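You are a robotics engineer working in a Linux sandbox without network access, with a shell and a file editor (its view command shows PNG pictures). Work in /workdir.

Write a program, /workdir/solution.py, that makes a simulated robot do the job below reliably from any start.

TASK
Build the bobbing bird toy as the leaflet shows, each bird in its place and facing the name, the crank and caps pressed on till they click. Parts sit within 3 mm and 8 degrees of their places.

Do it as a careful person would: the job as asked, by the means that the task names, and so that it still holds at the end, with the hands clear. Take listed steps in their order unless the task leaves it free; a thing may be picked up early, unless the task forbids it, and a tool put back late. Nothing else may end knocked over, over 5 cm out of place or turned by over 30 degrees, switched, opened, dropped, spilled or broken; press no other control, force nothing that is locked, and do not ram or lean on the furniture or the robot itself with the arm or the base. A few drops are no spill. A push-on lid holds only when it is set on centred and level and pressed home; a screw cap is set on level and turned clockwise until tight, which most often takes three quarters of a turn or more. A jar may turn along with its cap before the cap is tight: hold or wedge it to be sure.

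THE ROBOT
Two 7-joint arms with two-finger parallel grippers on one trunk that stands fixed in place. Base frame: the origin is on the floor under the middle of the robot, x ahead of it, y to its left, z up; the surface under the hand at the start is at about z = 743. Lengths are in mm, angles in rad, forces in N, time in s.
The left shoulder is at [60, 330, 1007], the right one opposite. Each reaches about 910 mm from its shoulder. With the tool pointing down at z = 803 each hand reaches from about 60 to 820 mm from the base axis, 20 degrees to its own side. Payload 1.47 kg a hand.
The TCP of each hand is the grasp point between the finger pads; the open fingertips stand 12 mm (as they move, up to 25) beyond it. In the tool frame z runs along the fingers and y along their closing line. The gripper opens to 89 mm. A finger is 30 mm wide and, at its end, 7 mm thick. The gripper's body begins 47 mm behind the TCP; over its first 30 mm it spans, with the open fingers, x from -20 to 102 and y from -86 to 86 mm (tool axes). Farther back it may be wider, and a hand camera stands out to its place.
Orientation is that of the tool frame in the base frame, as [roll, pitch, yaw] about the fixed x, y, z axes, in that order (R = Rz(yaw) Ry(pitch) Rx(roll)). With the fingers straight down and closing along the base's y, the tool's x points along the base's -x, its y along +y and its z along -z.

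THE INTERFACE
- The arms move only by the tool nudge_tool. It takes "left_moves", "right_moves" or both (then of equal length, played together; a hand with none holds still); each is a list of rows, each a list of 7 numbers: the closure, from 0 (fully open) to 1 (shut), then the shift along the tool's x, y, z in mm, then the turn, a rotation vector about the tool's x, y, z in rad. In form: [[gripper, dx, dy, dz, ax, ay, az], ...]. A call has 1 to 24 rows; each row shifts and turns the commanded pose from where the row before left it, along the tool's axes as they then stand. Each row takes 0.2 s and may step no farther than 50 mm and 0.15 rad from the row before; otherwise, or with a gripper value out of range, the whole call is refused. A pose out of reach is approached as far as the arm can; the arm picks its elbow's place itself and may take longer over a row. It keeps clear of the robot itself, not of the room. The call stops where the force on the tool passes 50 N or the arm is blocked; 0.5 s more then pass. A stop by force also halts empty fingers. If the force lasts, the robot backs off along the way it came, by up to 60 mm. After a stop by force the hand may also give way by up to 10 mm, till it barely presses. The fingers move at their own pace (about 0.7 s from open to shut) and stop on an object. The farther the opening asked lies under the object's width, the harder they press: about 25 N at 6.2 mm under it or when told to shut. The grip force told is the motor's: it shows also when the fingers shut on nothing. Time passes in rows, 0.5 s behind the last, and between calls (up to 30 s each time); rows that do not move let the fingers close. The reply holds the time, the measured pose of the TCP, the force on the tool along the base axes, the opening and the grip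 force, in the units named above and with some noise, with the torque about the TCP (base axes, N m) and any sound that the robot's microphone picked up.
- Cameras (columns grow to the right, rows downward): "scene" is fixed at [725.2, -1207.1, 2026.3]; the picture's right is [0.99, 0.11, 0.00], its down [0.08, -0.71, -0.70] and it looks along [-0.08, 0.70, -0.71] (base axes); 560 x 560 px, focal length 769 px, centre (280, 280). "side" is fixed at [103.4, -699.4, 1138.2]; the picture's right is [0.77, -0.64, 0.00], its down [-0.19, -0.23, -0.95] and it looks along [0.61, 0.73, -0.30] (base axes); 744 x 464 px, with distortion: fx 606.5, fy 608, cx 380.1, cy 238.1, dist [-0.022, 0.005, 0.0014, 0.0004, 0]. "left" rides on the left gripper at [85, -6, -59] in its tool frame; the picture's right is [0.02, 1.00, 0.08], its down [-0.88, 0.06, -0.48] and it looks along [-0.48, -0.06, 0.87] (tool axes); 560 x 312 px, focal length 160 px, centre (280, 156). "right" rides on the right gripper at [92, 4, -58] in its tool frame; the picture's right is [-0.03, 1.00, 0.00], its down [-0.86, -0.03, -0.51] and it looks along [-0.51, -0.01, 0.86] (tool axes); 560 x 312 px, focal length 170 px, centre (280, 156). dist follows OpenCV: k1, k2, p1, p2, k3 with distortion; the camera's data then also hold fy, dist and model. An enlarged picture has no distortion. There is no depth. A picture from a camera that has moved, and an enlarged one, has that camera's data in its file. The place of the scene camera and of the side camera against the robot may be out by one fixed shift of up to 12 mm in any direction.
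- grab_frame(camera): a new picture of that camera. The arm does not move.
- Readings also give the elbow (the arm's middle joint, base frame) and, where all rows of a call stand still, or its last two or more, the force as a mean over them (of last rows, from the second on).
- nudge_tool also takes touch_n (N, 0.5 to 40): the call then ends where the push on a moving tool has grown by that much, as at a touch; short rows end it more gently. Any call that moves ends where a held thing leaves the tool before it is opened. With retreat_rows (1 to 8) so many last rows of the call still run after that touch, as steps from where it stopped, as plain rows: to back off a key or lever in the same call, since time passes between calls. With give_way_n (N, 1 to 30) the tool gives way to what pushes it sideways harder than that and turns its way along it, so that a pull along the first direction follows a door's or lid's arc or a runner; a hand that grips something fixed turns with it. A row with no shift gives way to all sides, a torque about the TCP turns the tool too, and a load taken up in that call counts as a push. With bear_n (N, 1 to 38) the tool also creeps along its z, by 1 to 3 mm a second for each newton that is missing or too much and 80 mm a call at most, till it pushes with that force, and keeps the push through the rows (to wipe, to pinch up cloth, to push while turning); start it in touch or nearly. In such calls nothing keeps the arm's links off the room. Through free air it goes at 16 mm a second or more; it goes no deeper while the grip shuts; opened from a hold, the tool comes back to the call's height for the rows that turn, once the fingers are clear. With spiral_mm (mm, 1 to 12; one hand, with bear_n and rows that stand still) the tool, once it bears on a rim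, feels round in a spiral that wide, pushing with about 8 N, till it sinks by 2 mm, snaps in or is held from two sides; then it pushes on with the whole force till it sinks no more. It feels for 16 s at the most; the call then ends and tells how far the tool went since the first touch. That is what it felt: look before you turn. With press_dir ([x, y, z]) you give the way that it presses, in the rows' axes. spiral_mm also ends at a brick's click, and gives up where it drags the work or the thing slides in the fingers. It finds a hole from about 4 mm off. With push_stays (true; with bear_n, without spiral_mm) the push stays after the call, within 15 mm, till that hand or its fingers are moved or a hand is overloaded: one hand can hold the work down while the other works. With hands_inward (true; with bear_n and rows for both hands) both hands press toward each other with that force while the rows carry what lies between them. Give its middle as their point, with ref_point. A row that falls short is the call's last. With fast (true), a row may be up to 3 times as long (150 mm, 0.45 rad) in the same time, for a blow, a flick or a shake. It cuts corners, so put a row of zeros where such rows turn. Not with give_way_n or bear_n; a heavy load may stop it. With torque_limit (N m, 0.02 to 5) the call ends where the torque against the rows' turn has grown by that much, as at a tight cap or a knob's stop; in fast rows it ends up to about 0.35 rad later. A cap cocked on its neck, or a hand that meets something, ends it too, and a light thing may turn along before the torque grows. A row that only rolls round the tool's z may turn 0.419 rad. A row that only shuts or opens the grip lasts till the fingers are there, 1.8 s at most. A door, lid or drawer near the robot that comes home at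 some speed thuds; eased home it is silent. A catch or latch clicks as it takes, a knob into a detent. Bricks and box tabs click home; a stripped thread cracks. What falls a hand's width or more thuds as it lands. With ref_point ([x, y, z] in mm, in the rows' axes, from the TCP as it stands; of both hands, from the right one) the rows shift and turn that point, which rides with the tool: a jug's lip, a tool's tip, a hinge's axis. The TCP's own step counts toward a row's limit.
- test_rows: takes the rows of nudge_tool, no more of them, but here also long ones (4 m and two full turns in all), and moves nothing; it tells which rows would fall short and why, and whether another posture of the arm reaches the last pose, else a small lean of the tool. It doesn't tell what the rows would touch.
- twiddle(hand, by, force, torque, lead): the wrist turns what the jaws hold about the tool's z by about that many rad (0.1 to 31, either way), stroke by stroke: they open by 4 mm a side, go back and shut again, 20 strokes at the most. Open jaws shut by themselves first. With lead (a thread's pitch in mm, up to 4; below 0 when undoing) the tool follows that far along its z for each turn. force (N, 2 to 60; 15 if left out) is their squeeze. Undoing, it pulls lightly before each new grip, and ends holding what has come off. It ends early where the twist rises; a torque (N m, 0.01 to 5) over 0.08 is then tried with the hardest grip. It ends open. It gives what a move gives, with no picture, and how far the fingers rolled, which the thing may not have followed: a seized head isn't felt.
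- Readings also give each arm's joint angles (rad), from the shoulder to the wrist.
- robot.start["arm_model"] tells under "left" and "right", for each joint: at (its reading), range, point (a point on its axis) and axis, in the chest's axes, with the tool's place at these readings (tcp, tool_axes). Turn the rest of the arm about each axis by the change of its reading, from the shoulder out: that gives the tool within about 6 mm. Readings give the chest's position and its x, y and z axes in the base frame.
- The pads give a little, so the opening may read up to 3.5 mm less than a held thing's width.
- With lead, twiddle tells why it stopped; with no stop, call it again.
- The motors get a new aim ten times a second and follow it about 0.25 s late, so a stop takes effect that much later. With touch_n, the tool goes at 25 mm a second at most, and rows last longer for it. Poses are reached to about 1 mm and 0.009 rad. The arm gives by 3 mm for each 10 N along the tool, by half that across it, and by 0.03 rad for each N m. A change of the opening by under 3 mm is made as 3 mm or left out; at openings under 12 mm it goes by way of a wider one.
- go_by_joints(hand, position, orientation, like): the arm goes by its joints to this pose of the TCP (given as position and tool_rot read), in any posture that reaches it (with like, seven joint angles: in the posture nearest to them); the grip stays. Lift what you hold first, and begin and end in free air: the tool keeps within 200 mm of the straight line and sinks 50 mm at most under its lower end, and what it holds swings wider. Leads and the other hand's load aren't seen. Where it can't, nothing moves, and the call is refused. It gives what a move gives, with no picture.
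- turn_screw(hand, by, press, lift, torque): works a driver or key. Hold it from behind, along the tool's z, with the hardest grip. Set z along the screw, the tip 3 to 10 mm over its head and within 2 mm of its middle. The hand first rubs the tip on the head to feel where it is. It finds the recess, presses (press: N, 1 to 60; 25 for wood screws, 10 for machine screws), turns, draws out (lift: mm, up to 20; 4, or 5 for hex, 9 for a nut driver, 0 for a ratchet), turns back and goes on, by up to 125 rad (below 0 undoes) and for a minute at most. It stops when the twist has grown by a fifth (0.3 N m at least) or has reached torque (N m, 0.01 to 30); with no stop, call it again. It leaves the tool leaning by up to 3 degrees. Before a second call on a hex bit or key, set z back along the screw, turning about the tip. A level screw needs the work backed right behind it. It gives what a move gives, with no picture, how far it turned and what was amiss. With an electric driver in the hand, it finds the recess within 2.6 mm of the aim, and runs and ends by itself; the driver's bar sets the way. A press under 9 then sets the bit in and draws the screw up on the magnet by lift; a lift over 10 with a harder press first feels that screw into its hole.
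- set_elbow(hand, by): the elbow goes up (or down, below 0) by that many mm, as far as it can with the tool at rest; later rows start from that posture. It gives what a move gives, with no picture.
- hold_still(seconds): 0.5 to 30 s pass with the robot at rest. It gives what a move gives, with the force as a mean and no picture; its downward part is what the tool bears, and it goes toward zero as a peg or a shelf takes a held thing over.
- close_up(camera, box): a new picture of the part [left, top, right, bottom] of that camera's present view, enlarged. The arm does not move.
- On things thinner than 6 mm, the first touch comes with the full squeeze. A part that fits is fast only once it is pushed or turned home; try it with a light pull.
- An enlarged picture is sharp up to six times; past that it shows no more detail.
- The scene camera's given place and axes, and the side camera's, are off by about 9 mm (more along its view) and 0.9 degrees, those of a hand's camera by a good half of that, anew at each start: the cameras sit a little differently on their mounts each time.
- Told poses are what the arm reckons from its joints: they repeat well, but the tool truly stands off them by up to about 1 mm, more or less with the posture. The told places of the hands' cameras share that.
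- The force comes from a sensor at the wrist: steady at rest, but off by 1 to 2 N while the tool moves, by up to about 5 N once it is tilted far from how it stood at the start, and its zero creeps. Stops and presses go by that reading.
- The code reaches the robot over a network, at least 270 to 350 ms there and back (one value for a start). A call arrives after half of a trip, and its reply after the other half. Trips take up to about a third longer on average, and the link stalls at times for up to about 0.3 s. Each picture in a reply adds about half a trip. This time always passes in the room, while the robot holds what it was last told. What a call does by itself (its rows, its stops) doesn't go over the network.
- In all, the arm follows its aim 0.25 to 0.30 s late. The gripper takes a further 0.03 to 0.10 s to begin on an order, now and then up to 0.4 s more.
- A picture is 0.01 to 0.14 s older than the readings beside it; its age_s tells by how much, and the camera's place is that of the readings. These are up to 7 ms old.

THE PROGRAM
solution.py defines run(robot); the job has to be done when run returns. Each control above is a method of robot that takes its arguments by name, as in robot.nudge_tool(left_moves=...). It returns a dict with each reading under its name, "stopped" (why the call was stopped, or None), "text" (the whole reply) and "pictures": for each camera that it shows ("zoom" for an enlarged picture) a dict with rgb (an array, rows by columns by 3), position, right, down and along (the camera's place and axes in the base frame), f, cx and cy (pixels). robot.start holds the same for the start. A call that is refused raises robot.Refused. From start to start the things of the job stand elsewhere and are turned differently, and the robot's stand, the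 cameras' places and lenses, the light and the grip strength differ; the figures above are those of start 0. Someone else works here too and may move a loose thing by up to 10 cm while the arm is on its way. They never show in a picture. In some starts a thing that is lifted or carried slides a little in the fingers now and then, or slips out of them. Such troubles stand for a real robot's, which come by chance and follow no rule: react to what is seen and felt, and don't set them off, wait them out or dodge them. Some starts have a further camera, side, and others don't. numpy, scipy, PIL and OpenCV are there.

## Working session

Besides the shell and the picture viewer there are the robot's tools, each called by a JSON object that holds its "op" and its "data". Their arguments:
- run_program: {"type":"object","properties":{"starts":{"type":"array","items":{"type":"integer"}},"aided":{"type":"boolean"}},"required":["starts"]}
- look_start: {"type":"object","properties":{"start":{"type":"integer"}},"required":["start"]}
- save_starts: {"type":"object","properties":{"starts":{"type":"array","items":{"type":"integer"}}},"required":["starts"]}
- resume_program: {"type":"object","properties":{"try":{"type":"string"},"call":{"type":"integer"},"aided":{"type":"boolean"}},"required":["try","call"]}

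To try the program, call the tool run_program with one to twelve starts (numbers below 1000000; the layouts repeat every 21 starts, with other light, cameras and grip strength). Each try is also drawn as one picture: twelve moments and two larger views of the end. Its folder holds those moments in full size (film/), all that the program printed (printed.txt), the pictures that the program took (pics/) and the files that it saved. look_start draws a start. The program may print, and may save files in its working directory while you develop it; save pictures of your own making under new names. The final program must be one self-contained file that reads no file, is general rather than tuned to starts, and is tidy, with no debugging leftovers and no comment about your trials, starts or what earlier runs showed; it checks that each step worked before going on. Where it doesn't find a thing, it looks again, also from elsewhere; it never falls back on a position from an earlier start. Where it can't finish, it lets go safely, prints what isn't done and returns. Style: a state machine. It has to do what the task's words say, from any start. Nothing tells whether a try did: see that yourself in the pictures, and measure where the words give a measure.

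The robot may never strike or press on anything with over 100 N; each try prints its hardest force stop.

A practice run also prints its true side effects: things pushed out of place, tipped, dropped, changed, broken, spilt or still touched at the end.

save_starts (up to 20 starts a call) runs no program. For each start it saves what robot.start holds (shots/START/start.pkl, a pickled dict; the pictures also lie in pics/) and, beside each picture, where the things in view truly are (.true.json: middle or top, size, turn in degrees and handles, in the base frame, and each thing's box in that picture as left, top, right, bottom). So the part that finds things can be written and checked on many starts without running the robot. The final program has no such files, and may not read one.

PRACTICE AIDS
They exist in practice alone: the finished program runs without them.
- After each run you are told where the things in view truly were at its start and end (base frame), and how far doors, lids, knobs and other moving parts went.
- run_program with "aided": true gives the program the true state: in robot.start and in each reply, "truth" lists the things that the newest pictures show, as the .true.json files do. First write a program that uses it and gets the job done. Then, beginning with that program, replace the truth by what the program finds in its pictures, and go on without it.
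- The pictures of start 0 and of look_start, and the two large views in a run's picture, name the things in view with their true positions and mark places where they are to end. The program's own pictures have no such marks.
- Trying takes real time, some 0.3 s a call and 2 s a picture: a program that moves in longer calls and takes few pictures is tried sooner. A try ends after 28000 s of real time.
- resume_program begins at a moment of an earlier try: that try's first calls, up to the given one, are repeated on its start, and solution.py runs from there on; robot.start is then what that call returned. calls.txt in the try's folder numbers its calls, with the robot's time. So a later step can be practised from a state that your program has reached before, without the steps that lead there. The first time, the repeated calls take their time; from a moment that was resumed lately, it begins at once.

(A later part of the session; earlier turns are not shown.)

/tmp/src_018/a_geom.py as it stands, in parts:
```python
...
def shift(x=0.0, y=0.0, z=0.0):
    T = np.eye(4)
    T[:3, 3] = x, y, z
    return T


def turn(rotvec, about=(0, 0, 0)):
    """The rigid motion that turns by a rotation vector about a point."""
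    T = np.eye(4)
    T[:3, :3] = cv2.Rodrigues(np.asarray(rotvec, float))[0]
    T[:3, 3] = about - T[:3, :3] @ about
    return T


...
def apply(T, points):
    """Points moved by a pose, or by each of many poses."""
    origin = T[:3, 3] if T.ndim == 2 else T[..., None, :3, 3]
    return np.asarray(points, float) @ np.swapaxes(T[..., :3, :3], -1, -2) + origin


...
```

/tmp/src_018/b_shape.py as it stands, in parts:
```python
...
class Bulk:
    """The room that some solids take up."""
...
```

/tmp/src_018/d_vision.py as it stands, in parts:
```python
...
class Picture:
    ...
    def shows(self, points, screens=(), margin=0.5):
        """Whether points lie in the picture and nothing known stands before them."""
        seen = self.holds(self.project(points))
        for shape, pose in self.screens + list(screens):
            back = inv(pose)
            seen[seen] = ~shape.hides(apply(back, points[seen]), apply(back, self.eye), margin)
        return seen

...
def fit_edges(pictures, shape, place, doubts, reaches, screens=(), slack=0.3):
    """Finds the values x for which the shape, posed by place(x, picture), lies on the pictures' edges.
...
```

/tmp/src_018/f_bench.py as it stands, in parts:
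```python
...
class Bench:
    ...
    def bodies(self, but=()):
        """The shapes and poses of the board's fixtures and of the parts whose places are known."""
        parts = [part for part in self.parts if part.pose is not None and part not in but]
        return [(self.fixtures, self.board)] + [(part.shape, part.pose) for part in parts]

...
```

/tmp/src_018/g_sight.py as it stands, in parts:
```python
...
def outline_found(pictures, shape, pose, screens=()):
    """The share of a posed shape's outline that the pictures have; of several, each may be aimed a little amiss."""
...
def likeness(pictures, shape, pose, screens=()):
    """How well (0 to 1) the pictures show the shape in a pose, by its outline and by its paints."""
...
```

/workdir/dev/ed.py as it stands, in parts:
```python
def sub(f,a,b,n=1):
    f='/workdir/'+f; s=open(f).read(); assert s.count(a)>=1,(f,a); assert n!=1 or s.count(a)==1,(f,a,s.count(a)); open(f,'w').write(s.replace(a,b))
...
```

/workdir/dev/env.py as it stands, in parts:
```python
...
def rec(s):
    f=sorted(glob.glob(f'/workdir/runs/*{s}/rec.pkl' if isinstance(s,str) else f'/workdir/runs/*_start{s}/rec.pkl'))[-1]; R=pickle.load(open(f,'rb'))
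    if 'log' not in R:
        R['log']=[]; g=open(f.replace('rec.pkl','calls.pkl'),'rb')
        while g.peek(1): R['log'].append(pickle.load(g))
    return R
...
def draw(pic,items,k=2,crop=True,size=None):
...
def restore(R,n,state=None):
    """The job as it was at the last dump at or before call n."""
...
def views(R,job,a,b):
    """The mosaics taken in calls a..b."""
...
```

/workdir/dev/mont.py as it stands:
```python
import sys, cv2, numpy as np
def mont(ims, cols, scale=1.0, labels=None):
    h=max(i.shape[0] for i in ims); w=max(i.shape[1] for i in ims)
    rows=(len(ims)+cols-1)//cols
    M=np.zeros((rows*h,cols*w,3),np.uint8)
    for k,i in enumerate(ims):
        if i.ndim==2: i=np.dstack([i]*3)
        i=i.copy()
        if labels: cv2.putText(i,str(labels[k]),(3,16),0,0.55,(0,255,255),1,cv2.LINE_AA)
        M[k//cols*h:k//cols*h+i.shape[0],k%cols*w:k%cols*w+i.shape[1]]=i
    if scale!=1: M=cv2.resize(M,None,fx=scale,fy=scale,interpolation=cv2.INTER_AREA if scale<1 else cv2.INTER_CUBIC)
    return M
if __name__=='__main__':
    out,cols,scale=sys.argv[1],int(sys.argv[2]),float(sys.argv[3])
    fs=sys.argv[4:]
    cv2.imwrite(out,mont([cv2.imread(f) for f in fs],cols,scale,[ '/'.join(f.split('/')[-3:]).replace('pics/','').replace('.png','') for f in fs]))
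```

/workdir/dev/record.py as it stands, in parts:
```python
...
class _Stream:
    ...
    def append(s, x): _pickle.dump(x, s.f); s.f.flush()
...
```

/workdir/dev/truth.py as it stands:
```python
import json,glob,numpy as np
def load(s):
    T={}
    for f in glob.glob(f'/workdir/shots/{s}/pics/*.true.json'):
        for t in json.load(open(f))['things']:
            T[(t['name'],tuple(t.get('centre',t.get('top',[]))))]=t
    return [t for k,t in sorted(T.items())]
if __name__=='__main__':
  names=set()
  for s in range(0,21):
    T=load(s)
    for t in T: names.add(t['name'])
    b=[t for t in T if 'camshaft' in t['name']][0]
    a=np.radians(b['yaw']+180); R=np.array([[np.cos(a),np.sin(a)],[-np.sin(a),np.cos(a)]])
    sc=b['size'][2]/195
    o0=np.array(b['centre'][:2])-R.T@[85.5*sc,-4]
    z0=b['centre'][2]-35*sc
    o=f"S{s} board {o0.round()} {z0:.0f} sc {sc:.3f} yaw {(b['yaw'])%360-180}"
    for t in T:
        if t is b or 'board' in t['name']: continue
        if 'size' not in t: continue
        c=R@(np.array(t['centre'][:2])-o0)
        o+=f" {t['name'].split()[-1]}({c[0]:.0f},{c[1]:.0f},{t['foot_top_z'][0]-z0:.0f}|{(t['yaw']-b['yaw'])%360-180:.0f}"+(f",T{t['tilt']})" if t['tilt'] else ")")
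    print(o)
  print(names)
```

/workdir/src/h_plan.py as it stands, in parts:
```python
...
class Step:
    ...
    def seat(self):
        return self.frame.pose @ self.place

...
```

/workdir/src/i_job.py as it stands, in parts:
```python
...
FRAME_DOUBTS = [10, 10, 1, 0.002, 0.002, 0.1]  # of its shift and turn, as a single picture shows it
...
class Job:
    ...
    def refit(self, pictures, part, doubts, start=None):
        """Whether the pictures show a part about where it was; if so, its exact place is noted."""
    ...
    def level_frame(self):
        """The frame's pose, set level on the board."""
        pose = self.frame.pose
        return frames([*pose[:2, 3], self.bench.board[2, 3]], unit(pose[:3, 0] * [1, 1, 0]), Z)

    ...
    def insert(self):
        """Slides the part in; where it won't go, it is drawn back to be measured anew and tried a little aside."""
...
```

View /tmp/a.png

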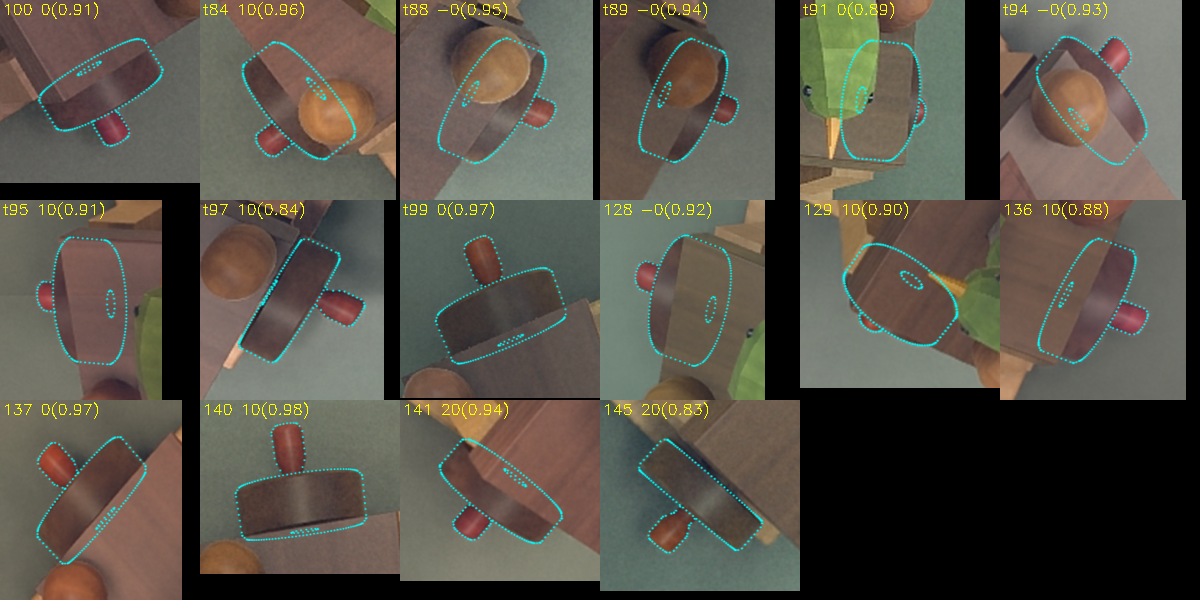

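```bash
cd /workdir && sed -n '/^def fit_edges/,/^def match_edges/p' src/d_vision.py; cat > /tmp/spin.py <<'EOF'
import sys; sys.dont_write_bytecode=True
exec(open('/workdir/dev/env.py').read())
def LOG(*a): pass
import re
def spin_of(pics,part,seat,scr):
    best=None
    for a in (-24,-8,8,24):
        place=lambda x,_=None: seat@shift(*x[:3])@turn(Z*(np.radians(a)+x[3]))
        x=fit_edges(pics,part.shape,place,[1,.5,2,.5],(3,2,1,.6),scr,0.01)[0]; sc=outline_found(pics,part.shape,place(x),scr)
        if best is None or sc>best[0]: best=(sc,a+np.degrees(x[3]))
    return best
for s in sys.argv[1:]:
    R=rec(s); line=s[4:]
    for m in re.finditer(r'\[(\d+)\] check (\w+)',open(f'/workdir/runs/{s}/log.txt').read()):
        n=int(m[1]); job=restore(R,n,'PLAN'); p=views(R,job,n-1,n-1)[0]
        job.refit([p],job.frame,FRAME_DOUBTS,job.level_frame()); line+=' |'+m[2][:3]
        P={q.kind:q for q in job.bench.parts}
        if m[2] in('camshaft','crank'): line+=' S%.0f'%spin_of([p],P['camshaft'],job.steps[0].seat,job.bench.bodies([P['camshaft']]))[1]
        scr=job.bench.bodies([P['crank']]); seat=job.steps[1].seat
        if m[2]!='camshaft' and p.shows(apply(seat,np.array([[5,-12.6,24.],[-5,-12.6,24.]])*job.bench.scale),scr+[(Bulk(P['crank'].shape.solids[:1]),seat)]).all(): line+=' %.0f'%spin_of([p],P['crank'],seat,scr)[1]
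    print(line,flush=True)
EOF
export OMP_NUM_THREADS=1 OPENBLAS_NUM_THREADS=1; (python /tmp/spin.py $(ls runs | grep -E "^(017)_") > /tmp/m1.txt 2>&1 & python /tmp/spin.py $(ls runs | grep -E "^(021)_") > /tmp/m2.txt 2>&1; wait); cat /tmp/m1.txt /tmp/m2.txt
```

```text
def fit_edges(pictures, shape, place, doubts, reaches, screens=(), slack=0.3):
    """Finds the values x for which the shape, posed by place(x, picture), lies on the pictures' edges.

    doubts tell how far each value may stray from 0, reaches (mm) how far edges are sought round by
    round, and slack (mm) how far a camera may stand off its place. Returns x, and for each picture
    the share of the outline that was found.
    """
    n = len(doubts)
    doubts = np.r_[doubts, np.full(3 * len(pictures), slack)]
    x = np.zeros(len(doubts))

    def posed(values, k):
        return shift(*values[n + 3 * k:n + 3 * k + 3]) @ place(values[:n], pictures[k])

    for reach in reaches:
        views = []
        for k, picture in enumerate(pictures):
            pose = posed(x, k)
            zoom = picture.pixels_per_mm(apply(pose, shape.centre))
            outline = Outline(picture, shape, pose, screens).find_edges(max(reach * zoom, 2.5))
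            slopes = np.zeros((len(outline.points), len(x)))
            for j in [*range(n), *range(n + 3 * k, n + 3 * k + 3)]:
                slopes[:, j] = outline.moved_by(posed(x + 1e-4 * np.eye(len(x))[j], k)) / 1e-4
            views.append((outline, slopes, max(reach * zoom / 2, 0.8)))
        step = np.zeros(len(x))
        for _ in range(6):
            matrix, pull = np.diag(doubts ** -2.0), -x / doubts ** 2
            for outline, slopes, spread in views:
                moved = slopes @ step
                gaps, belief = outline.misses(moved, spread)
                weights = 0.3 * belief * outline.weights / spread ** 2
                matrix += slopes.T @ (slopes * weights[:, None])
                pull += slopes.T @ (weights * (gaps + moved))
            step = np.linalg.solve(matrix, pull)
        x += step
    found = [np.sum(outline.weights * np.minimum(outline.misses(slopes @ step, 2 * spread)[1] / 0.4, 1))
             / max(outline.weights.sum(), 20) for outline, slopes, spread in views]
    return x[:n], np.array(found)


def nudged(pose, x, about):
    """A pose shifted by x[:3] and turned by x[3:6] about a point given in its own axes."""
    return shift(*x[:3]) @ turn(x[3:6], apply(pose, about)) @ pose



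def match_edges(picture, shape, poses, spots, reach, count=64):
start100 |cam S1 |cra S7 |dec |cap |cap 4 |rod |rod |rod 4 |red |whi |gre
start84 |cam S0 |cra S-20 |dec |cap |cap 13 |rod |rod |rod |red |whi |gre
start88 |cam S2 |cra S-1 1 |dec |cap |cap 0 |rod |rod |rod |red |whi |gre
start89 |cam S2 |cra S-1 |dec |cap |cap |rod |rod |rod 5 |red |whi |gre
start91 |cam S-2 |cra S0 |dec |cap |cap 9 |rod |rod |rod |red |whi |gre
start94 |cam S1 |cra S-4 |dec |cap |cap -0 |rod |rod |rod |red |whi 5 |gre
start95 |cam S-1 |cra S-1 4 |dec |cap |cap 1 |rod |rod |rod |red |whi |gre
start97 |cam S1 |cra S1 |dec |cap |cap 7 |rod |rod |rod |red |whi |gre 5
start99 |cam S0 |cra S2 |dec |cap |cap 1 |rod |rod |rod |red |whi |gre
start128 |cam S-2 |cra S0 |dec |cap |cap |rod |rod |rod |red |whi |gre |red |whi
start129 |cam S0 |cra S1 0 |dec |cap |cap -0 |rod |rod |rod |red |whi |gre |red |red
start132 |cam S-1 |cra S2 |dec |cap |cap 7 |rod |rod |rod |red |whi |gre
start136 |cam S-1 |cra S10 |dec |cap |cap 4 |rod |rod |rod |red |whi |gre |red
start137 |cam S0 |cra S-1 1 |dec |cap |cap 1 |rod |rod |rod |red |whi |gre |gre
start140 |cam S2 |cra S-2 |dec |cap |cap |rod |rod |rod |red |whi |gre
start141 |cam S-1 |cra S2 -0 |dec |cap |cap |rod |rod |rod |red |whi |gre
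start145 |cam S1 |cra S-1 |dec |cap |cap |rod |rod |rod |red |whi |gre 23 |red |gre
```

```bash
cd /workdir && for s in 017_start84 017_start91 017_start97 021_start132 021_start136 021_start129; do echo "=== $s"; grep -E "crank" runs/$s/log.txt | grep -v "sight\|found\|spot" | cut -c1-150 | tail -12; done; sed -n '/^def fit_in_fingers/,/^def bedded/p' src/g_sight.py;  sed -n '/^def sightings/,/^def joined/p' src/g_sight.py
```

```text
=== 017_start84
[86] refit crank 0.94 [-0.05  0.58  0.  ] [ 0.   -0.   -0.58]
[90] in hand crank 0.97 -0.34 [0.15 0.03 0.37] [-0.17  0.33 -0.27] 
[94] in hand crank 0.98 -0.34 [ 0.14 -0.02  0.34] [-0.09  0.38 -0.29] 
[99] refit crank 0.86 [-2.87  1.95 -0.  ] [-0.    0.    0.42]
[99] hold crank 0.5 False left [  0.71  -0.7   -0.    -0.    -0.    -1.   635.7  220.84 793.86] False
[104] refit crank 0.96 [ 0.76 -0.21 -0.  ] [-0.    0.   -0.05]
[108] in hand crank 0.97 -0.14 [-0.67 -0.03  1.87] [0.15 0.8  0.27] SLID
[115] in hand crank 0.9 -0.14 [-0.1  -0.01  0.08] [0.06 0.3  0.18] 
[121] short crank -0.5 [ 0.54 -0.5  -0.  ] MISS 0 1.5 left F [0.  4.2 0.2]
[125] seated crank 0 [ 0.24 -2.2   0.4 ]
[133] refit crank 1.0 [-0.39  4.77 -1.07] [0.01 0.08 0.06]
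[133] check crank [ 0.68 -0.17  0.05]
=== 017_start91
[74] hold crank 0.5 False right [   0.99    0.11    0.      0.      0.     -1.    647.48 -181.29  796.05] False
[78] refit crank 0.91 [-0.82 -0.11 -0.  ] [-0.   -0.   -0.77]
[82] in hand crank 0.99 -0.17 [-0.27 -0.26  0.47] [ 0.34 -0.23  0.18] 
[89] in hand crank 0.97 -0.17 [-0.29 -0.26  0.51] [ 0.34 -0.14  0.12] 
[93] short crank -0.98 [0.37 0.97 0.09] MISS 0 1.5 right F [-0.2 -3.3  0.3]
[96] seated crank 1 [ 0.17  0.87 -0.21]
[104] refit crank 1.0 [-0.08 -0.09 -0.07] [ 0.15  0.23 -0.  ]
[104] check crank [-0.63 -0.2   0.01]
=== 017_start97
[95] hold crank 0.5 False right [   1.     -0.09    0.      0.      0.     -1.    586.19 -194.33  789.22] False
[98] refit crank 0.94 [-0.3   0.06 -0.  ] [-0.   -0.   -1.08]
[102] in hand crank 0.98 -0.4 [-0.19  0.22  0.62] [-0.35  0.1   0.19] 
[109] in hand crank 0.98 -0.4 [-0.26  0.2   0.66] [-0.3   0.17  0.22] 
[113] short crank -0.68 [0.41 0.71 0.08] MISS 0 1.5 right F [ 0.1 -3.2  0.3]
[118] seated crank 1 [0.91 3.41 0.58]
[126] refit crank 1.0 [ 0.55 -5.91 -0.81] [-0.32 -0.07  0.29]
[126] check crank [-0.52  0.16  0.01]
=== 021_start132
[111] hold crank 1.38 False right [   0.97    0.22    0.      0.     -0.     -1.    676.26 -120.11  795.56] False
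[115] refit crank 0.91 [-0.63  0.19 -0.  ] [-0.   -0.   -0.83]
[119] in hand crank 0.99 -0.69 [-0.36 -0.35 -0.14] [ 0.39  0.46 -0.11] 
[126] in hand crank 0.97 -0.69 [-0.48 -0.3  -0.03] [ 0.38  0.55 -0.25] 
[132] short crank 0.57 [ 0.7  -0.44 -0.15] MISS 0 1.5 right F [ 0.9 -3.7  1. ]
[137] seated crank 1 [-0.4   1.46  0.35]
[145] refit crank 1.0 [ 1.47 -6.42 -0.38] [-0.5  -0.5  -0.09]
[145] check crank [-0.59 -0.2   0.03]
=== 021_start136
[74] hold crank 1.69 False right [  0.95   0.18   0.26   0.25   0.05  -0.97 630.06 -60.55 787.49] False
[78] refit crank 0.95 [-0.53  0.25 -0.  ] [-0.   -0.   -0.36]
[82] in hand crank 0.98 -0.73 [-0.15 -0.23  0.43] [ 0.35 -0.06  0.01] 
[89] in hand crank 0.98 -0.73 [-0.15 -0.24  0.43] [ 0.29 -0.08  0.01] 
[96] short crank 0.14 [ 0.41  0.02 -0.05] MISS 0 1.5 right F [-0.1 -3.5  0.6]
[100] seated crank 1 [-0.09  0.52  0.15]
[108] refit crank 1.0 [ 0.45 -0.41  0.03] [-0.08  0.33  0.49]
[108] check crank [-0.56  0.15 -0.  ]
=== 021_start129
[122] hold crank 0.5 False right [  -1.      0.08   -0.      0.      0.     -1.    572.6  -258.81  786.43] False
[127] refit crank 0.99 [ 0.37  0.02 -0.  ] [ 0.   -0.    2.19]
[131] in hand crank 0.96 0.18 [-0.65  0.28  0.87] [ 3.93 -0.43  2.07] SLID
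[138] in hand crank 0.95 0.18 [-0.12  0.05  0.01] [-0.21  0.07  0.19] 
[142] short crank -0.35 [0.3  0.37 0.05] MISS 0 1.5 right F [-0.5 -3.5  1. ]
[146] seated crank 1 [0.3  0.47 0.15]
[154] refit crank 0.91 [ 0.65 -0.84  0.09] [0.15 0.06 0.6 ]
[154] check crank [-0.54  0.67  0.3 ]
def fit_in_fingers(picture, tool, shape, in_hand, screens):
    """How a part sits in the fingers, how much of it is found, and whether it has slid or turned between them."""
    pads = (0, 0, 15)

    def fit(start, doubts):
        def place(x, _=None):
            return tool @ shift(*x[:3]) @ turn(x[3:], pads) @ start

        x = fit_edges([picture], shape, place, doubts, (3, 1.5, 0.8, 0.5), screens, 0.01)[0]
        change = inv(tool) @ place(x) @ inv(in_hand)
        moved = norm(np.r_[apply(change, pads) - pads, 20 * rotvec(change)])
        return change @ in_hand, outline_found([picture], shape, place(x), screens), moved

    def likeliest(degrees, slides):
        poses = np.array([turn(angles, pads) @ in_hand for angles in np.radians(degrees)])
        scores = match_edges(picture, shape, shift(*-tool[:3, 3]) @ tool @ poses, apply(tool, slides), 1)
        return [shift(*slides[scores[k].argmax()]) @ poses[k] for k in np.argsort(-scores.max(1))[:4]]

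    best = fit(in_hand, [0.5, 0.3, 0.5, 0.02, 0.03, 0.02])
    slid = best[1] < 0.72 or best[2] > 1.2
    if slid:
        slipped = likeliest(np.outer(range(-45, 46, 3), Y), grid((-14, 14), (-8, 20), 1)[:, [0, 2, 1]])
        wedged = likeliest(grid((-16, 16), (-16, 16), 4)[:, [0, 2, 1]], np.mgrid[-3:4, -2:3, -3:4].reshape(3, -1).T)
        fits = [fit(start, [5, 0.5, 5, 0.04, 0.3, 0.04]) for start in [best[0], *slipped, *wedged]]
        best = max(fits, key=lambda found: found[1] - found[2] / 150 + 0.05 * (found is fits[0]))
    return *best[:2], slid


def right_way_round(pictures, part, pose, screens):
    """Some parts look much the same when they are turned; one small feature tells which way they point."""
    shape = part.shape
    if part.kind == "camshaft":
        turns, feature = spins(apply(turn(Z * CAM_PHASES[1]), X), 2), shape.solids[1:2]
    elif part.kind == "frame":
        turns, feature = spins(Z, 2), [solid for solid in shape.solids if solid.paint == "pale"]
    elif part.kind == "crank" and abs(pose[2, 2]) < 0.3:
        turns, feature = spins(Z, 24), shape.solids[1:]
    elif part.kind == "deck":
        return max(pose @ spins(Z, 2), key=lambda way: likeness(pictures, shape, way, screens))
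    else:
        return pose
    rest = Bulk([solid for solid in shape.solids if solid not in feature])
    feature = Shape(feature, step=1.0)
    return max(pose @ turns, key=lambda way: likeness(pictures, feature, way, [*screens, (rest, way)]))


def bedded(shape, pose, terrain):
def sightings(pictures, part, spots, screens, terrain, count):
    """Pairs of likeness and pose, the best first, for where a part may lie on one of some spots."""
    shape, found = part.shape, []
    reach = 4 if shape.radius > 60 else 2
    spots = spots[np.all(spots[:, :2] // 2 % (reach // 2) == 0, axis=1)]
    for rank, underside in enumerate(part.undersides):
        poses = part.lying(underside)
        middles = spots + np.minimum(apply(poses[0], shape.centre), 12 if part.kind == "frame" else 40)
        probes = middles + np.outer((0, 16) if part.kind == "bird" else 0, Z)[:, None]
        votes, views = np.zeros((2, len(spots)))
        for picture in pictures:
            seen = picture.shows(middles, screens)
            votes += seen * picture.painted(probes, TINTS[part.paint]).max(0)
            views += seen
        for _, rough in search(pictures, shape, poses, spots[votes > 0.45 * views], reach, screens, count + 1):
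            near = [picture for picture in pictures if picture.shows(apply(rough, shape.corners)).mean() > 0.5]
            reaches = (1.5 * reach, reach, 2, 1)
            level = fit_pose(near, shape, rough, level_doubts(shape), reaches, screens)
            found.append((likeness(near, shape, level, screens) - 0.02 * bool(rank), level))
            for start in [level] + [bedded(shape, rough, terrain)] * (reach > 2):
                pose = fit_pose(near, shape, start, free_doubts(shape), reaches, screens)
                found.append((likeness(near, shape, pose, screens) - 0.02 * bool(rank) - 0.04, pose))
    return sorted(found, key=lambda sighting: -sighting[0])


def joined(part, members):
```

```bash
cd /workdir && cat > /tmp/spin2.py <<'EOF'
src=open('/tmp/spin.py').read(); exec(src[:src.index('for s in sys')])
rows=[]
def tile(im,t,w=330,h=200):
    c=np.zeros((h,w,3),np.uint8); c[:im.shape[0],:im.shape[1]]=im[:h,:w]; cv2.putText(c,t,(2,14),0,.5,(0,255,255),1); return c
for s in sys.argv[1:]:
    R=rec(s); L=open(f'/workdir/runs/{s}/log.txt').read(); row=[]
    n=int(re.findall(r'\[(\d+)\] in hand crank',L)[-1]); job=restore(R,n+3,'INSERT'); p=views(R,job,n,n)[0]; P={q.kind:q for q in job.bench.parts}; c=P['crank']
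    T=p.tool@c.in_hand; sc,a=spin_of([p],c,T,[]); row.append(tile(draw(p,[(c.shape,T)],2,size=(330,200)),'%s in hand %.0f'%(s[9:],a)))
    n1=int(re.findall(r'\[(\d+)\] check crank',L)[-1]); n2=int(re.findall(r'\[(\d+)\] in hand deck',L)[-1])+1
    for n,job in ((n1-1,restore(R,n1,'PLAN')),(n2,restore(R,n2+1,'INSERT'))):
        p=views(R,job,n,n)[0]; job.refit([p],job.frame,FRAME_DOUBTS,job.level_frame()); P={q.kind:q for q in job.bench.parts}; items=[]; t=''
        for k,st in zip(('camshaft','crank'),job.steps):
            sc,a=spin_of([p],P[k],st.seat,job.bench.bodies([P[k]])); items.append((P[k].shape,st.seat@turn(Z*np.radians(a)))); t+=' %s %.0f (%.2f)'%(k[:3],a,sc)
        row.append(tile(draw(p,items,2,size=(520,200)),t,520))
    rows.append(np.hstack(row))
cv2.imwrite('/tmp/a.png',np.vstack(rows))
EOF
python /tmp/spin2.py 017_start84 017_start91 017_start97 021_start132 021_start136
```

```text
(no output)
```

View /tmp/a.png

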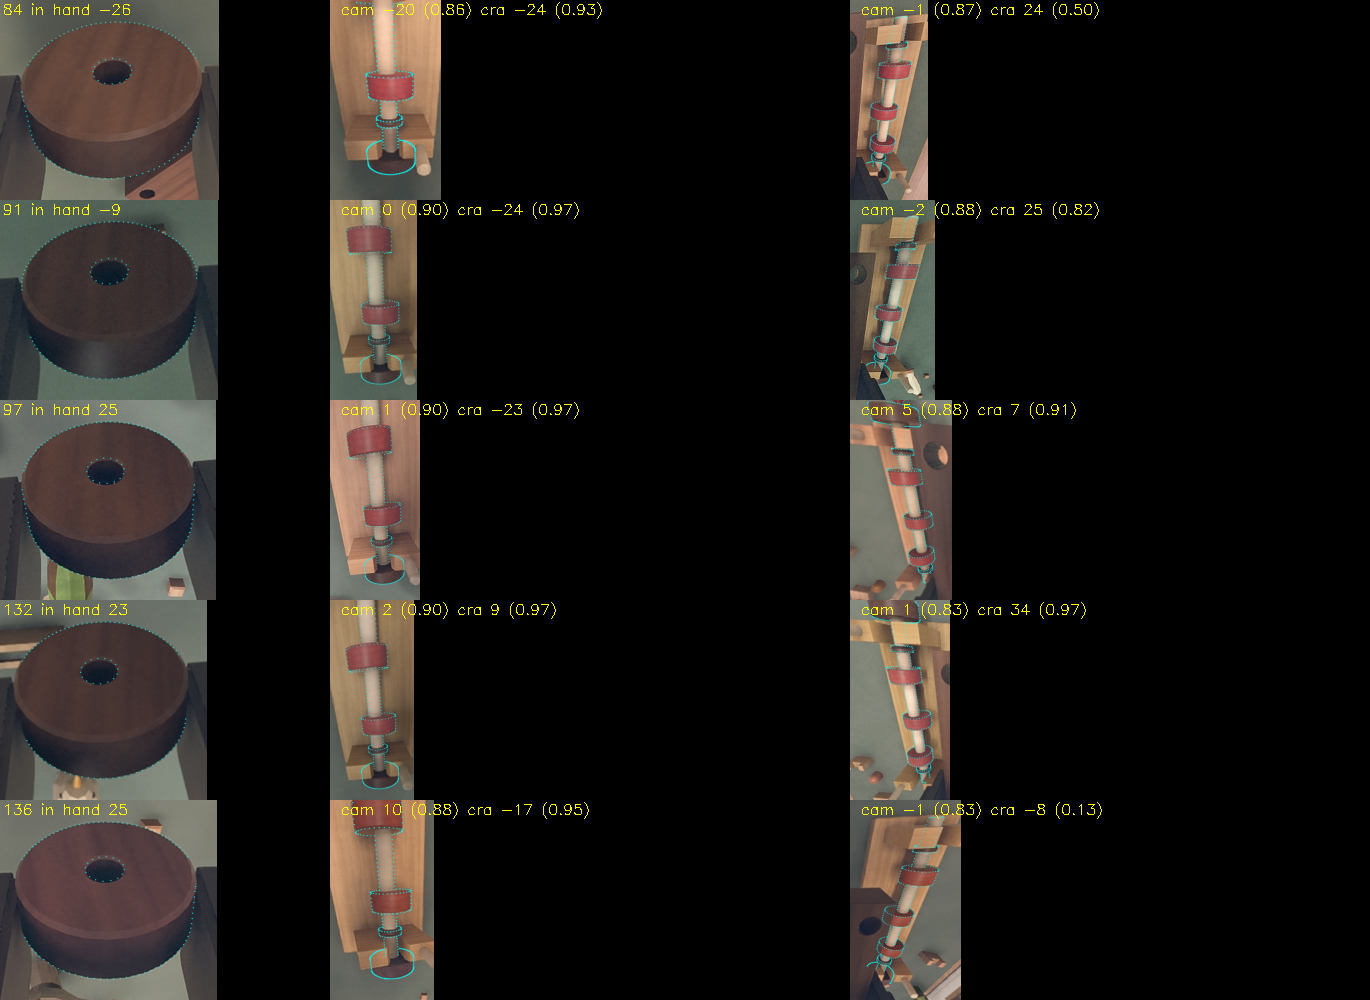

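```bash
cd /workdir && python - <<'EOF'
import sys; sys.path.insert(0,'dev'); sys.dont_write_bytecode=True
from ed import *
G='src/g_sight.py'; H='src/h_plan.py'; J='src/i_job.py'
sub(G,'''    return max(pose @ turns, key=lambda way: likeness(pictures, feature, way, [*screens, (rest, way)]))
''','''    pose = max(pose @ turns, key=lambda way: likeness(pictures, feature, way, [*screens, (rest, way)]))
    return fit_spin(pictures, shape, pose, screens) if part.kind == "crank" else pose
''')
sub(G,'''def right_way_round(''','''def fit_spin(pictures, shape, pose, screens):
    """The pose on the pictures' edges that is a given one shifted a little and turned about its own z."""
    def place(x, _=None):
        return pose @ shift(*x[:3]) @ turn(Z * x[3])

    near = [picture for picture in pictures if picture.shows(apply(pose, shape.corners)).mean() > 0.5]
    return place(fit_edges(near, shape, place, [0.3, 0.3, 0.3, 0.5], (3, 2, 1, 0.6), screens, 1.0)[0])


def right_way_round(''')
EOF
cat > /tmp/spin3.py <<'EOF'
src=open('/tmp/spin.py').read(); exec(src[:src.index('for s in sys')])
for s in sys.argv[1:]:
    R=rec(s); n=[k for k in R['keep'] if k[1]=='PLAN'][0][0]; job=restore(R,n,'PLAN'); pics=[p for p in views(R,job,12,n) if p.tiles>1]
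    c={q.kind:q for q in job.bench.parts}['crank']; scr=job.bench.bodies([c]); t=time.time()
    ang=lambda T:np.degrees(np.arctan2(T[2,0],T[2,1]))
    T=right_way_round(pics,c,c.pose,scr); t=time.time()-t
    each=[ang(fit_spin([p],c.shape,T,scr)) for p in pics if p.shows(apply(T,np.array([[5,-12.6,24.],[-5,-12.6,24.]])),scr+[(Bulk(c.shape.solids[:1]),T)]).all()]
    print(s,'believed %.1f fitted %.1f'%(ang(c.pose),ang(T)),np.round(each,0),(T-c.pose)[:3,3],'%.1fs'%t,flush=True)
EOF
export OMP_NUM_THREADS=1 OPENBLAS_NUM_THREADS=1; (python /tmp/spin3.py $(ls runs | grep -E "^(017)_") > /tmp/m1.txt 2>&1 & python /tmp/spin3.py $(ls runs | grep -E "^(021)_") > /tmp/m2.txt 2>&1; wait); cat /tmp/m1.txt /tmp/m2.txt
```

```text
017_start100 believed 0.0 fitted 3.0 [3.] [-0.03 -0.   -0.02] 0.4s
017_start84 believed 0.0 fitted 2.8 [2. 4. 4.] [-0.04  0.02 -0.09] 0.4s
017_start88 believed 0.0 fitted 3.6 [2. 1. 5.] [-0.06 -0.01 -0.1 ] 0.4s
017_start89 believed 0.0 fitted 3.8 [4. 5.] [-0.01 -0.01 -0.17] 0.5s
017_start91 believed 0.0 fitted 1.6 [2. 0.] [-0.02 -0.01 -0.06] 0.4s
017_start94 believed 0.0 fitted 2.9 [2. 3. 3.] [-0.05  0.02 -0.11] 0.4s
017_start95 believed 0.0 fitted 1.3 [1. 1.] [-0.01 -0.   -0.03] 0.4s
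017_start97 believed 0.0 fitted 3.2 [1. 4. 5.] [-0.03  0.01 -0.08] 0.4s
017_start99 believed 0.0 fitted 2.0 [2. 2.] [-0.02  0.   -0.07] 0.4s
021_start128 believed 0.0 fitted 2.8 [3. 2.] [-0.04 -0.02 -0.07] 0.5s
021_start129 believed 0.0 fitted 3.7 [3. 5. 3. 4.] [ 0.01  0.03 -0.2 ] 0.8s
021_start132 believed 0.0 fitted 3.4 [5. 2. 3. 4. 3. 4.] [-0.1   0.03 -0.31] 0.8s
021_start136 believed 0.0 fitted 4.4 [3. 5.] [-0.03  0.   -0.1 ] 0.4s
021_start137 believed 0.0 fitted 3.5 [2. 4.] [-0.03 -0.01 -0.14] 0.5s
021_start140 believed 0.0 fitted 1.7 [1. 2.] [-0.02  0.02 -0.11] 0.4s
021_start141 believed 0.0 fitted 2.9 [3. 3.] [-0.05  0.01 -0.12] 0.4s
021_start145 believed 0.0 fitted 4.6 [5. 4. 5. 4. 5.] [-0.07  0.   -0.3 ] 0.9s
```

```bash
cd /workdir && ls src dev && wc -l src/*.py && cat src/a_*.py src/b_*.py
```

```text
dev:
arm0.py
ba.py
build.sh
collect.py
collect2.py
ed.py
env.py
final.py
gremlin.py
m_bird.py
m_frame.py
m_hand.py
m_rest.py
mkresume.py
mont.py
ortho.py
record.py
shapefit.py
show.sh
synth.py
truth.py

src:
a_geom.py
b_shape.py
c_parts.py
d_vision.py
e_arm.py
f_bench.py
g_sight.py
h_plan.py
i_job.py
    91 src/a_geom.py
   153 src/b_shape.py
   145 src/c_parts.py
   226 src/d_vision.py
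   260 src/e_arm.py
   205 src/f_bench.py
   286 src/g_sight.py
   323 src/h_plan.py
   625 src/i_job.py
  2314 total
"""Builds the bobbing bird toy: camshaft, crank, deck, caps, rods and birds, in the leaflet's order.

Every part is found by fitting its outline to the hand cameras' pictures. A planner chooses a hand and a hold
that take the part to its seat, by way of a new grip or a cleared space where that is needed. Just before each
insertion the seat and the held part are measured by the same camera; the rest is done by feel, and the crank and
the caps are pressed till they click. Job, at the end of the file, is the state machine that leads through all this.

Lengths are in mm, angles in rad, forces in N, and poses are 4 x 4 matrices.
"""
import copy
import itertools
from collections import Counter, namedtuple
from contextlib import suppress
from enum import Enum, auto

import cv2
import numpy as np
from scipy.optimize import least_squares, linprog
from scipy.spatial import ConvexHull
from scipy.spatial.transform import Rotation

# --------------------------------------------------------------------------- geometry

X, Y, Z = np.eye(3)


def unit(v):
    v = np.asarray(v, float)
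    return v / np.maximum(np.linalg.norm(v, axis=-1, keepdims=True), 1e-12)


def norm(v):
    return np.linalg.norm(v, axis=-1)


def dot(a, b):
    return np.einsum("...i,...i", a, b)


def shift(x=0.0, y=0.0, z=0.0):
    T = np.eye(4)
    T[:3, 3] = x, y, z
    return T


def turn(rotvec, about=(0, 0, 0)):
    """The rigid motion that turns by a rotation vector about a point."""
    T = np.eye(4)
    T[:3, :3] = cv2.Rodrigues(np.asarray(rotvec, float))[0]
    T[:3, 3] = about - T[:3, :3] @ about
    return T


def frames(origin, x_axis, z_axis):
    """Poses (one or many) from their origin and their x and z axes."""
    origin, x_axis, z_axis = np.broadcast_arrays(origin, x_axis, z_axis)
    T = np.zeros(origin.shape[:-1] + (4, 4))
    T[..., :3, :] = np.stack([x_axis, np.cross(z_axis, x_axis), z_axis, origin], -1)
    T[..., 3, 3] = 1
    return T


def inv(T):
    return np.linalg.inv(T)


def apply(T, points):
    """Points moved by a pose, or by each of many poses."""
    origin = T[:3, 3] if T.ndim == 2 else T[..., None, :3, 3]
    return np.asarray(points, float) @ np.swapaxes(T[..., :3, :3], -1, -2) + origin


def rotvec(T):
    return Rotation.from_matrix(T[..., :3, :3]).as_rotvec()


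def angle_between(a, b):
    return np.arccos(np.clip(dot(unit(a), unit(b)), -1, 1))


def wrap(angle):
    return (angle + np.pi) % (2 * np.pi) - np.pi


def swing(a, b):
    """The rotation vector of the shortest turn from direction a to direction b."""
    axis = np.cross(a, b)
    if norm(axis) < 1e-9:
        axis = np.cross(a, X if abs(a[0]) < 0.9 else Y)
    return unit(axis) * angle_between(a, b)


# --------------------------------------------------------------------------- shapes


class Solid:
    """A convex piece of a part: the hull of some corners, in one paint."""

    def __init__(self, corners, paint=None):
        self.corners = np.asarray(corners, float)
        self.paint = paint
        self.hull = ConvexHull(self.corners)
        self.planes = np.unique(self.hull.equations.round(4), axis=0)
        self.centre = (self.corners.min(0) + self.corners.max(0)) / 2
        self.radius = norm(self.corners - self.centre).max()

    def moved(self, T):
        return Solid(apply(T, self.corners), self.paint)

    def distance(self, points):
        """How far points lie outside the solid, at least; below 0 inside."""
        return (points @ self.planes[:, :3].T + self.planes[:, 3]).max(-1)

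    def hides(self, points, eye, margin):
        rays, towards = points - eye, self.centre - eye
        hidden = towards @ towards - (rays @ towards) ** 2 / dot(rays, rays) < (self.radius + 2 * abs(margin)) ** 2
        if hidden.any():
            slope = rays[hidden] @ self.planes[:, :3].T + 1e-12
            cut = (margin - self.planes[:, :3] @ eye - self.planes[:, 3]) / slope
            enter, leave = np.where(slope < 0, cut, 0).max(1), np.where(slope > 0, cut, 1).min(1, initial=1)
            hidden[hidden] = (0 < enter) & (enter < leave)
        return hidden

    def edge_samples(self, step):
        """Rows of point, direction, the normals of both faces and the length stood for."""
        rows, hull = [], self.hull
        for face, neighbours in enumerate(hull.neighbors):
            for corner, other in enumerate(neighbours):
                first, second = hull.equations[face, :3], hull.equations[other, :3]
                if other > face and first @ second < 0.9999:
                    a, b = self.corners[np.delete(hull.simplices[face], corner)]
                    rows += line_samples(a, b, first, second, step)
        return rows

    def skin_samples(self, step):
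        """Points spread over the faces, with the faces' normals."""
        triangles = self.corners[self.hull.simplices]
        areas = norm(np.cross(triangles[:, 1] - triangles[:, 0], triangles[:, 2] - triangles[:, 0])) / 2
        count = int(areas.sum() / step ** 2) + 1
        k = np.arange(count) + 0.5
        face = np.searchsorted(np.cumsum(areas), k * areas.sum() / count)
        u, v = np.sqrt(k * 0.7548777 % 1), k * 0.5698403 % 1
        points = np.einsum("nk,nkd->nd", np.c_[1 - u, u * (1 - v), u * v], triangles[face])
        return points, self.hull.equations[face, :3]


def line_samples(a, b, first, second, step):
    length = np.linalg.norm(b - a)
    count = max(int(round(length / step)), 1)
    return [[*(a + (b - a) * (k + 0.5) / count), *((b - a) / length), *first, *second, length / count]
            for k in range(count)]


def box(xs, ys, zs, paint=None):
    return Solid(list(itertools.product(xs, ys, zs)), paint)


def ring(radius, z, x=0.0, y=0.0, sides=32):
    angles = (np.arange(sides) + 0.5) * 2 * np.pi / sides
    return np.c_[x + radius * np.cos(angles), y + radius * np.sin(angles), np.full(sides, z)]


def lathe(profile, paint, x=0.0, y=0.0, sides=32):
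    """A turned piece round an upright axis, from pairs of radius and height."""
    return Solid(np.vstack([ring(radius, z, x, y, sides) for radius, z in profile]), paint)


class Bulk:
    """The room that some solids take up."""

    def __init__(self, solids):
        self.solids = solids
        corners = np.vstack([solid.corners for solid in solids])
        self.corners = corners[ConvexHull(corners).vertices]
        self.centre = (corners.min(0) + corners.max(0)) / 2
        self.radius = norm(corners - self.centre).max()

    def distance(self, points, but=None):
        distances = [solid.distance(points) for solid in self.solids if solid is not but]
        return np.min(distances + [np.full(points.shape[:-1], 1e3)], axis=0)

    def hides(self, points, eye, margin):
        """Whether a solid, grown by a margin, lies between each point and the eye."""
        hidden = norm(np.cross(unit(points - eye), self.centre - eye)) < self.radius + 2 * abs(margin)
        if hidden.any():
            hidden[hidden] = np.any([solid.hides(points[hidden], eye, margin) for solid in self.solids], axis=0)
        return hidden


class Shape(Bulk):
    """A form to be seen: convex solids, and the rims of holes as (corners, normal of the face)."""

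    def __init__(self, solids, rims=(), step=2.0, scale=1.0):
        solids = [Solid(solid.corners * scale, solid.paint) for solid in solids]
        rims = [(loop * scale, normal) for loop, normal in rims]
        super().__init__(solids)
        edges, skin, normals, paints = [], [], [], []
        for solid in solids:
            edges.append(self.open_edges(solid, step))
            points, facing = solid.skin_samples(1.5 * step)
            outside = self.distance(points, solid) > 0.1
            skin.append(points[outside])
            normals.append(facing[outside])
            paints += [solid.paint] * outside.sum()
        for loop, normal in rims:
            for a, b in zip(loop, np.roll(loop, 1, 0)):
                edges.append(line_samples(a, b, normal, np.zeros(3), step))
        edges = np.vstack(edges)
        self.points, self.tangents, self.first, self.second = np.split(edges[:, :12], 4, axis=1)
        self.lengths, self.aspects = edges[:, 12], {}
        self.skin, self.normals, self.paints = np.vstack(skin), np.vstack(normals), np.array(paints)

    def open_edges(self, solid, step):
        """A solid's edges that are not buried; where it joins another, that one's face carries on."""
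        rows = np.array(solid.edge_samples(step))
        rows = rows[self.distance(rows[:, :3], solid) > -0.1]
        points, faces = rows[:, :3], (rows[:, 6:9].copy(), rows[:, 9:12].copy())
        for column, (joint, face) in ((6, faces), (9, faces[::-1])):
            cosine = dot(face, joint)[:, None]
            within = points - 0.4 * unit(face - joint * cosine) + 0.05 * joint
            beyond = points + 0.4 * unit(joint - face * cosine)
            for other in self.solids:
                if other is not solid:
                    buried = other.distance(within) < 0
                    nearest = (beyond[buried] @ other.planes[:, :3].T + other.planes[:, 3]).argmax(1)
                    rows[buried, column:column + 3] = other.planes[nearest, :3]
        return rows

    def seen_edges(self, eye):
        """The edge samples that show from an eye (in the part's axes), and their weights."""
        first, second = dot(self.first, eye - self.points) > 0, dot(self.second, eye - self.points) > 0
        outline = first != second
        crease = first & second & (dot(self.first, self.second) < 0.6)
        index = np.flatnonzero(outline | crease)
        index = index[~self.hides(self.points[index], eye, -0.15)]
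        return index, np.where(outline[index], 1.0, 0.4)

    def edges_toward(self, eye):
        """As seen_edges, but from about that direction, and remembered."""
        direction = tuple(np.round(6 * unit(eye - self.centre)))
        if direction not in self.aspects:
            self.aspects[direction] = self.seen_edges(self.centre + 300 * unit(direction))
        return self.aspects[direction]
```

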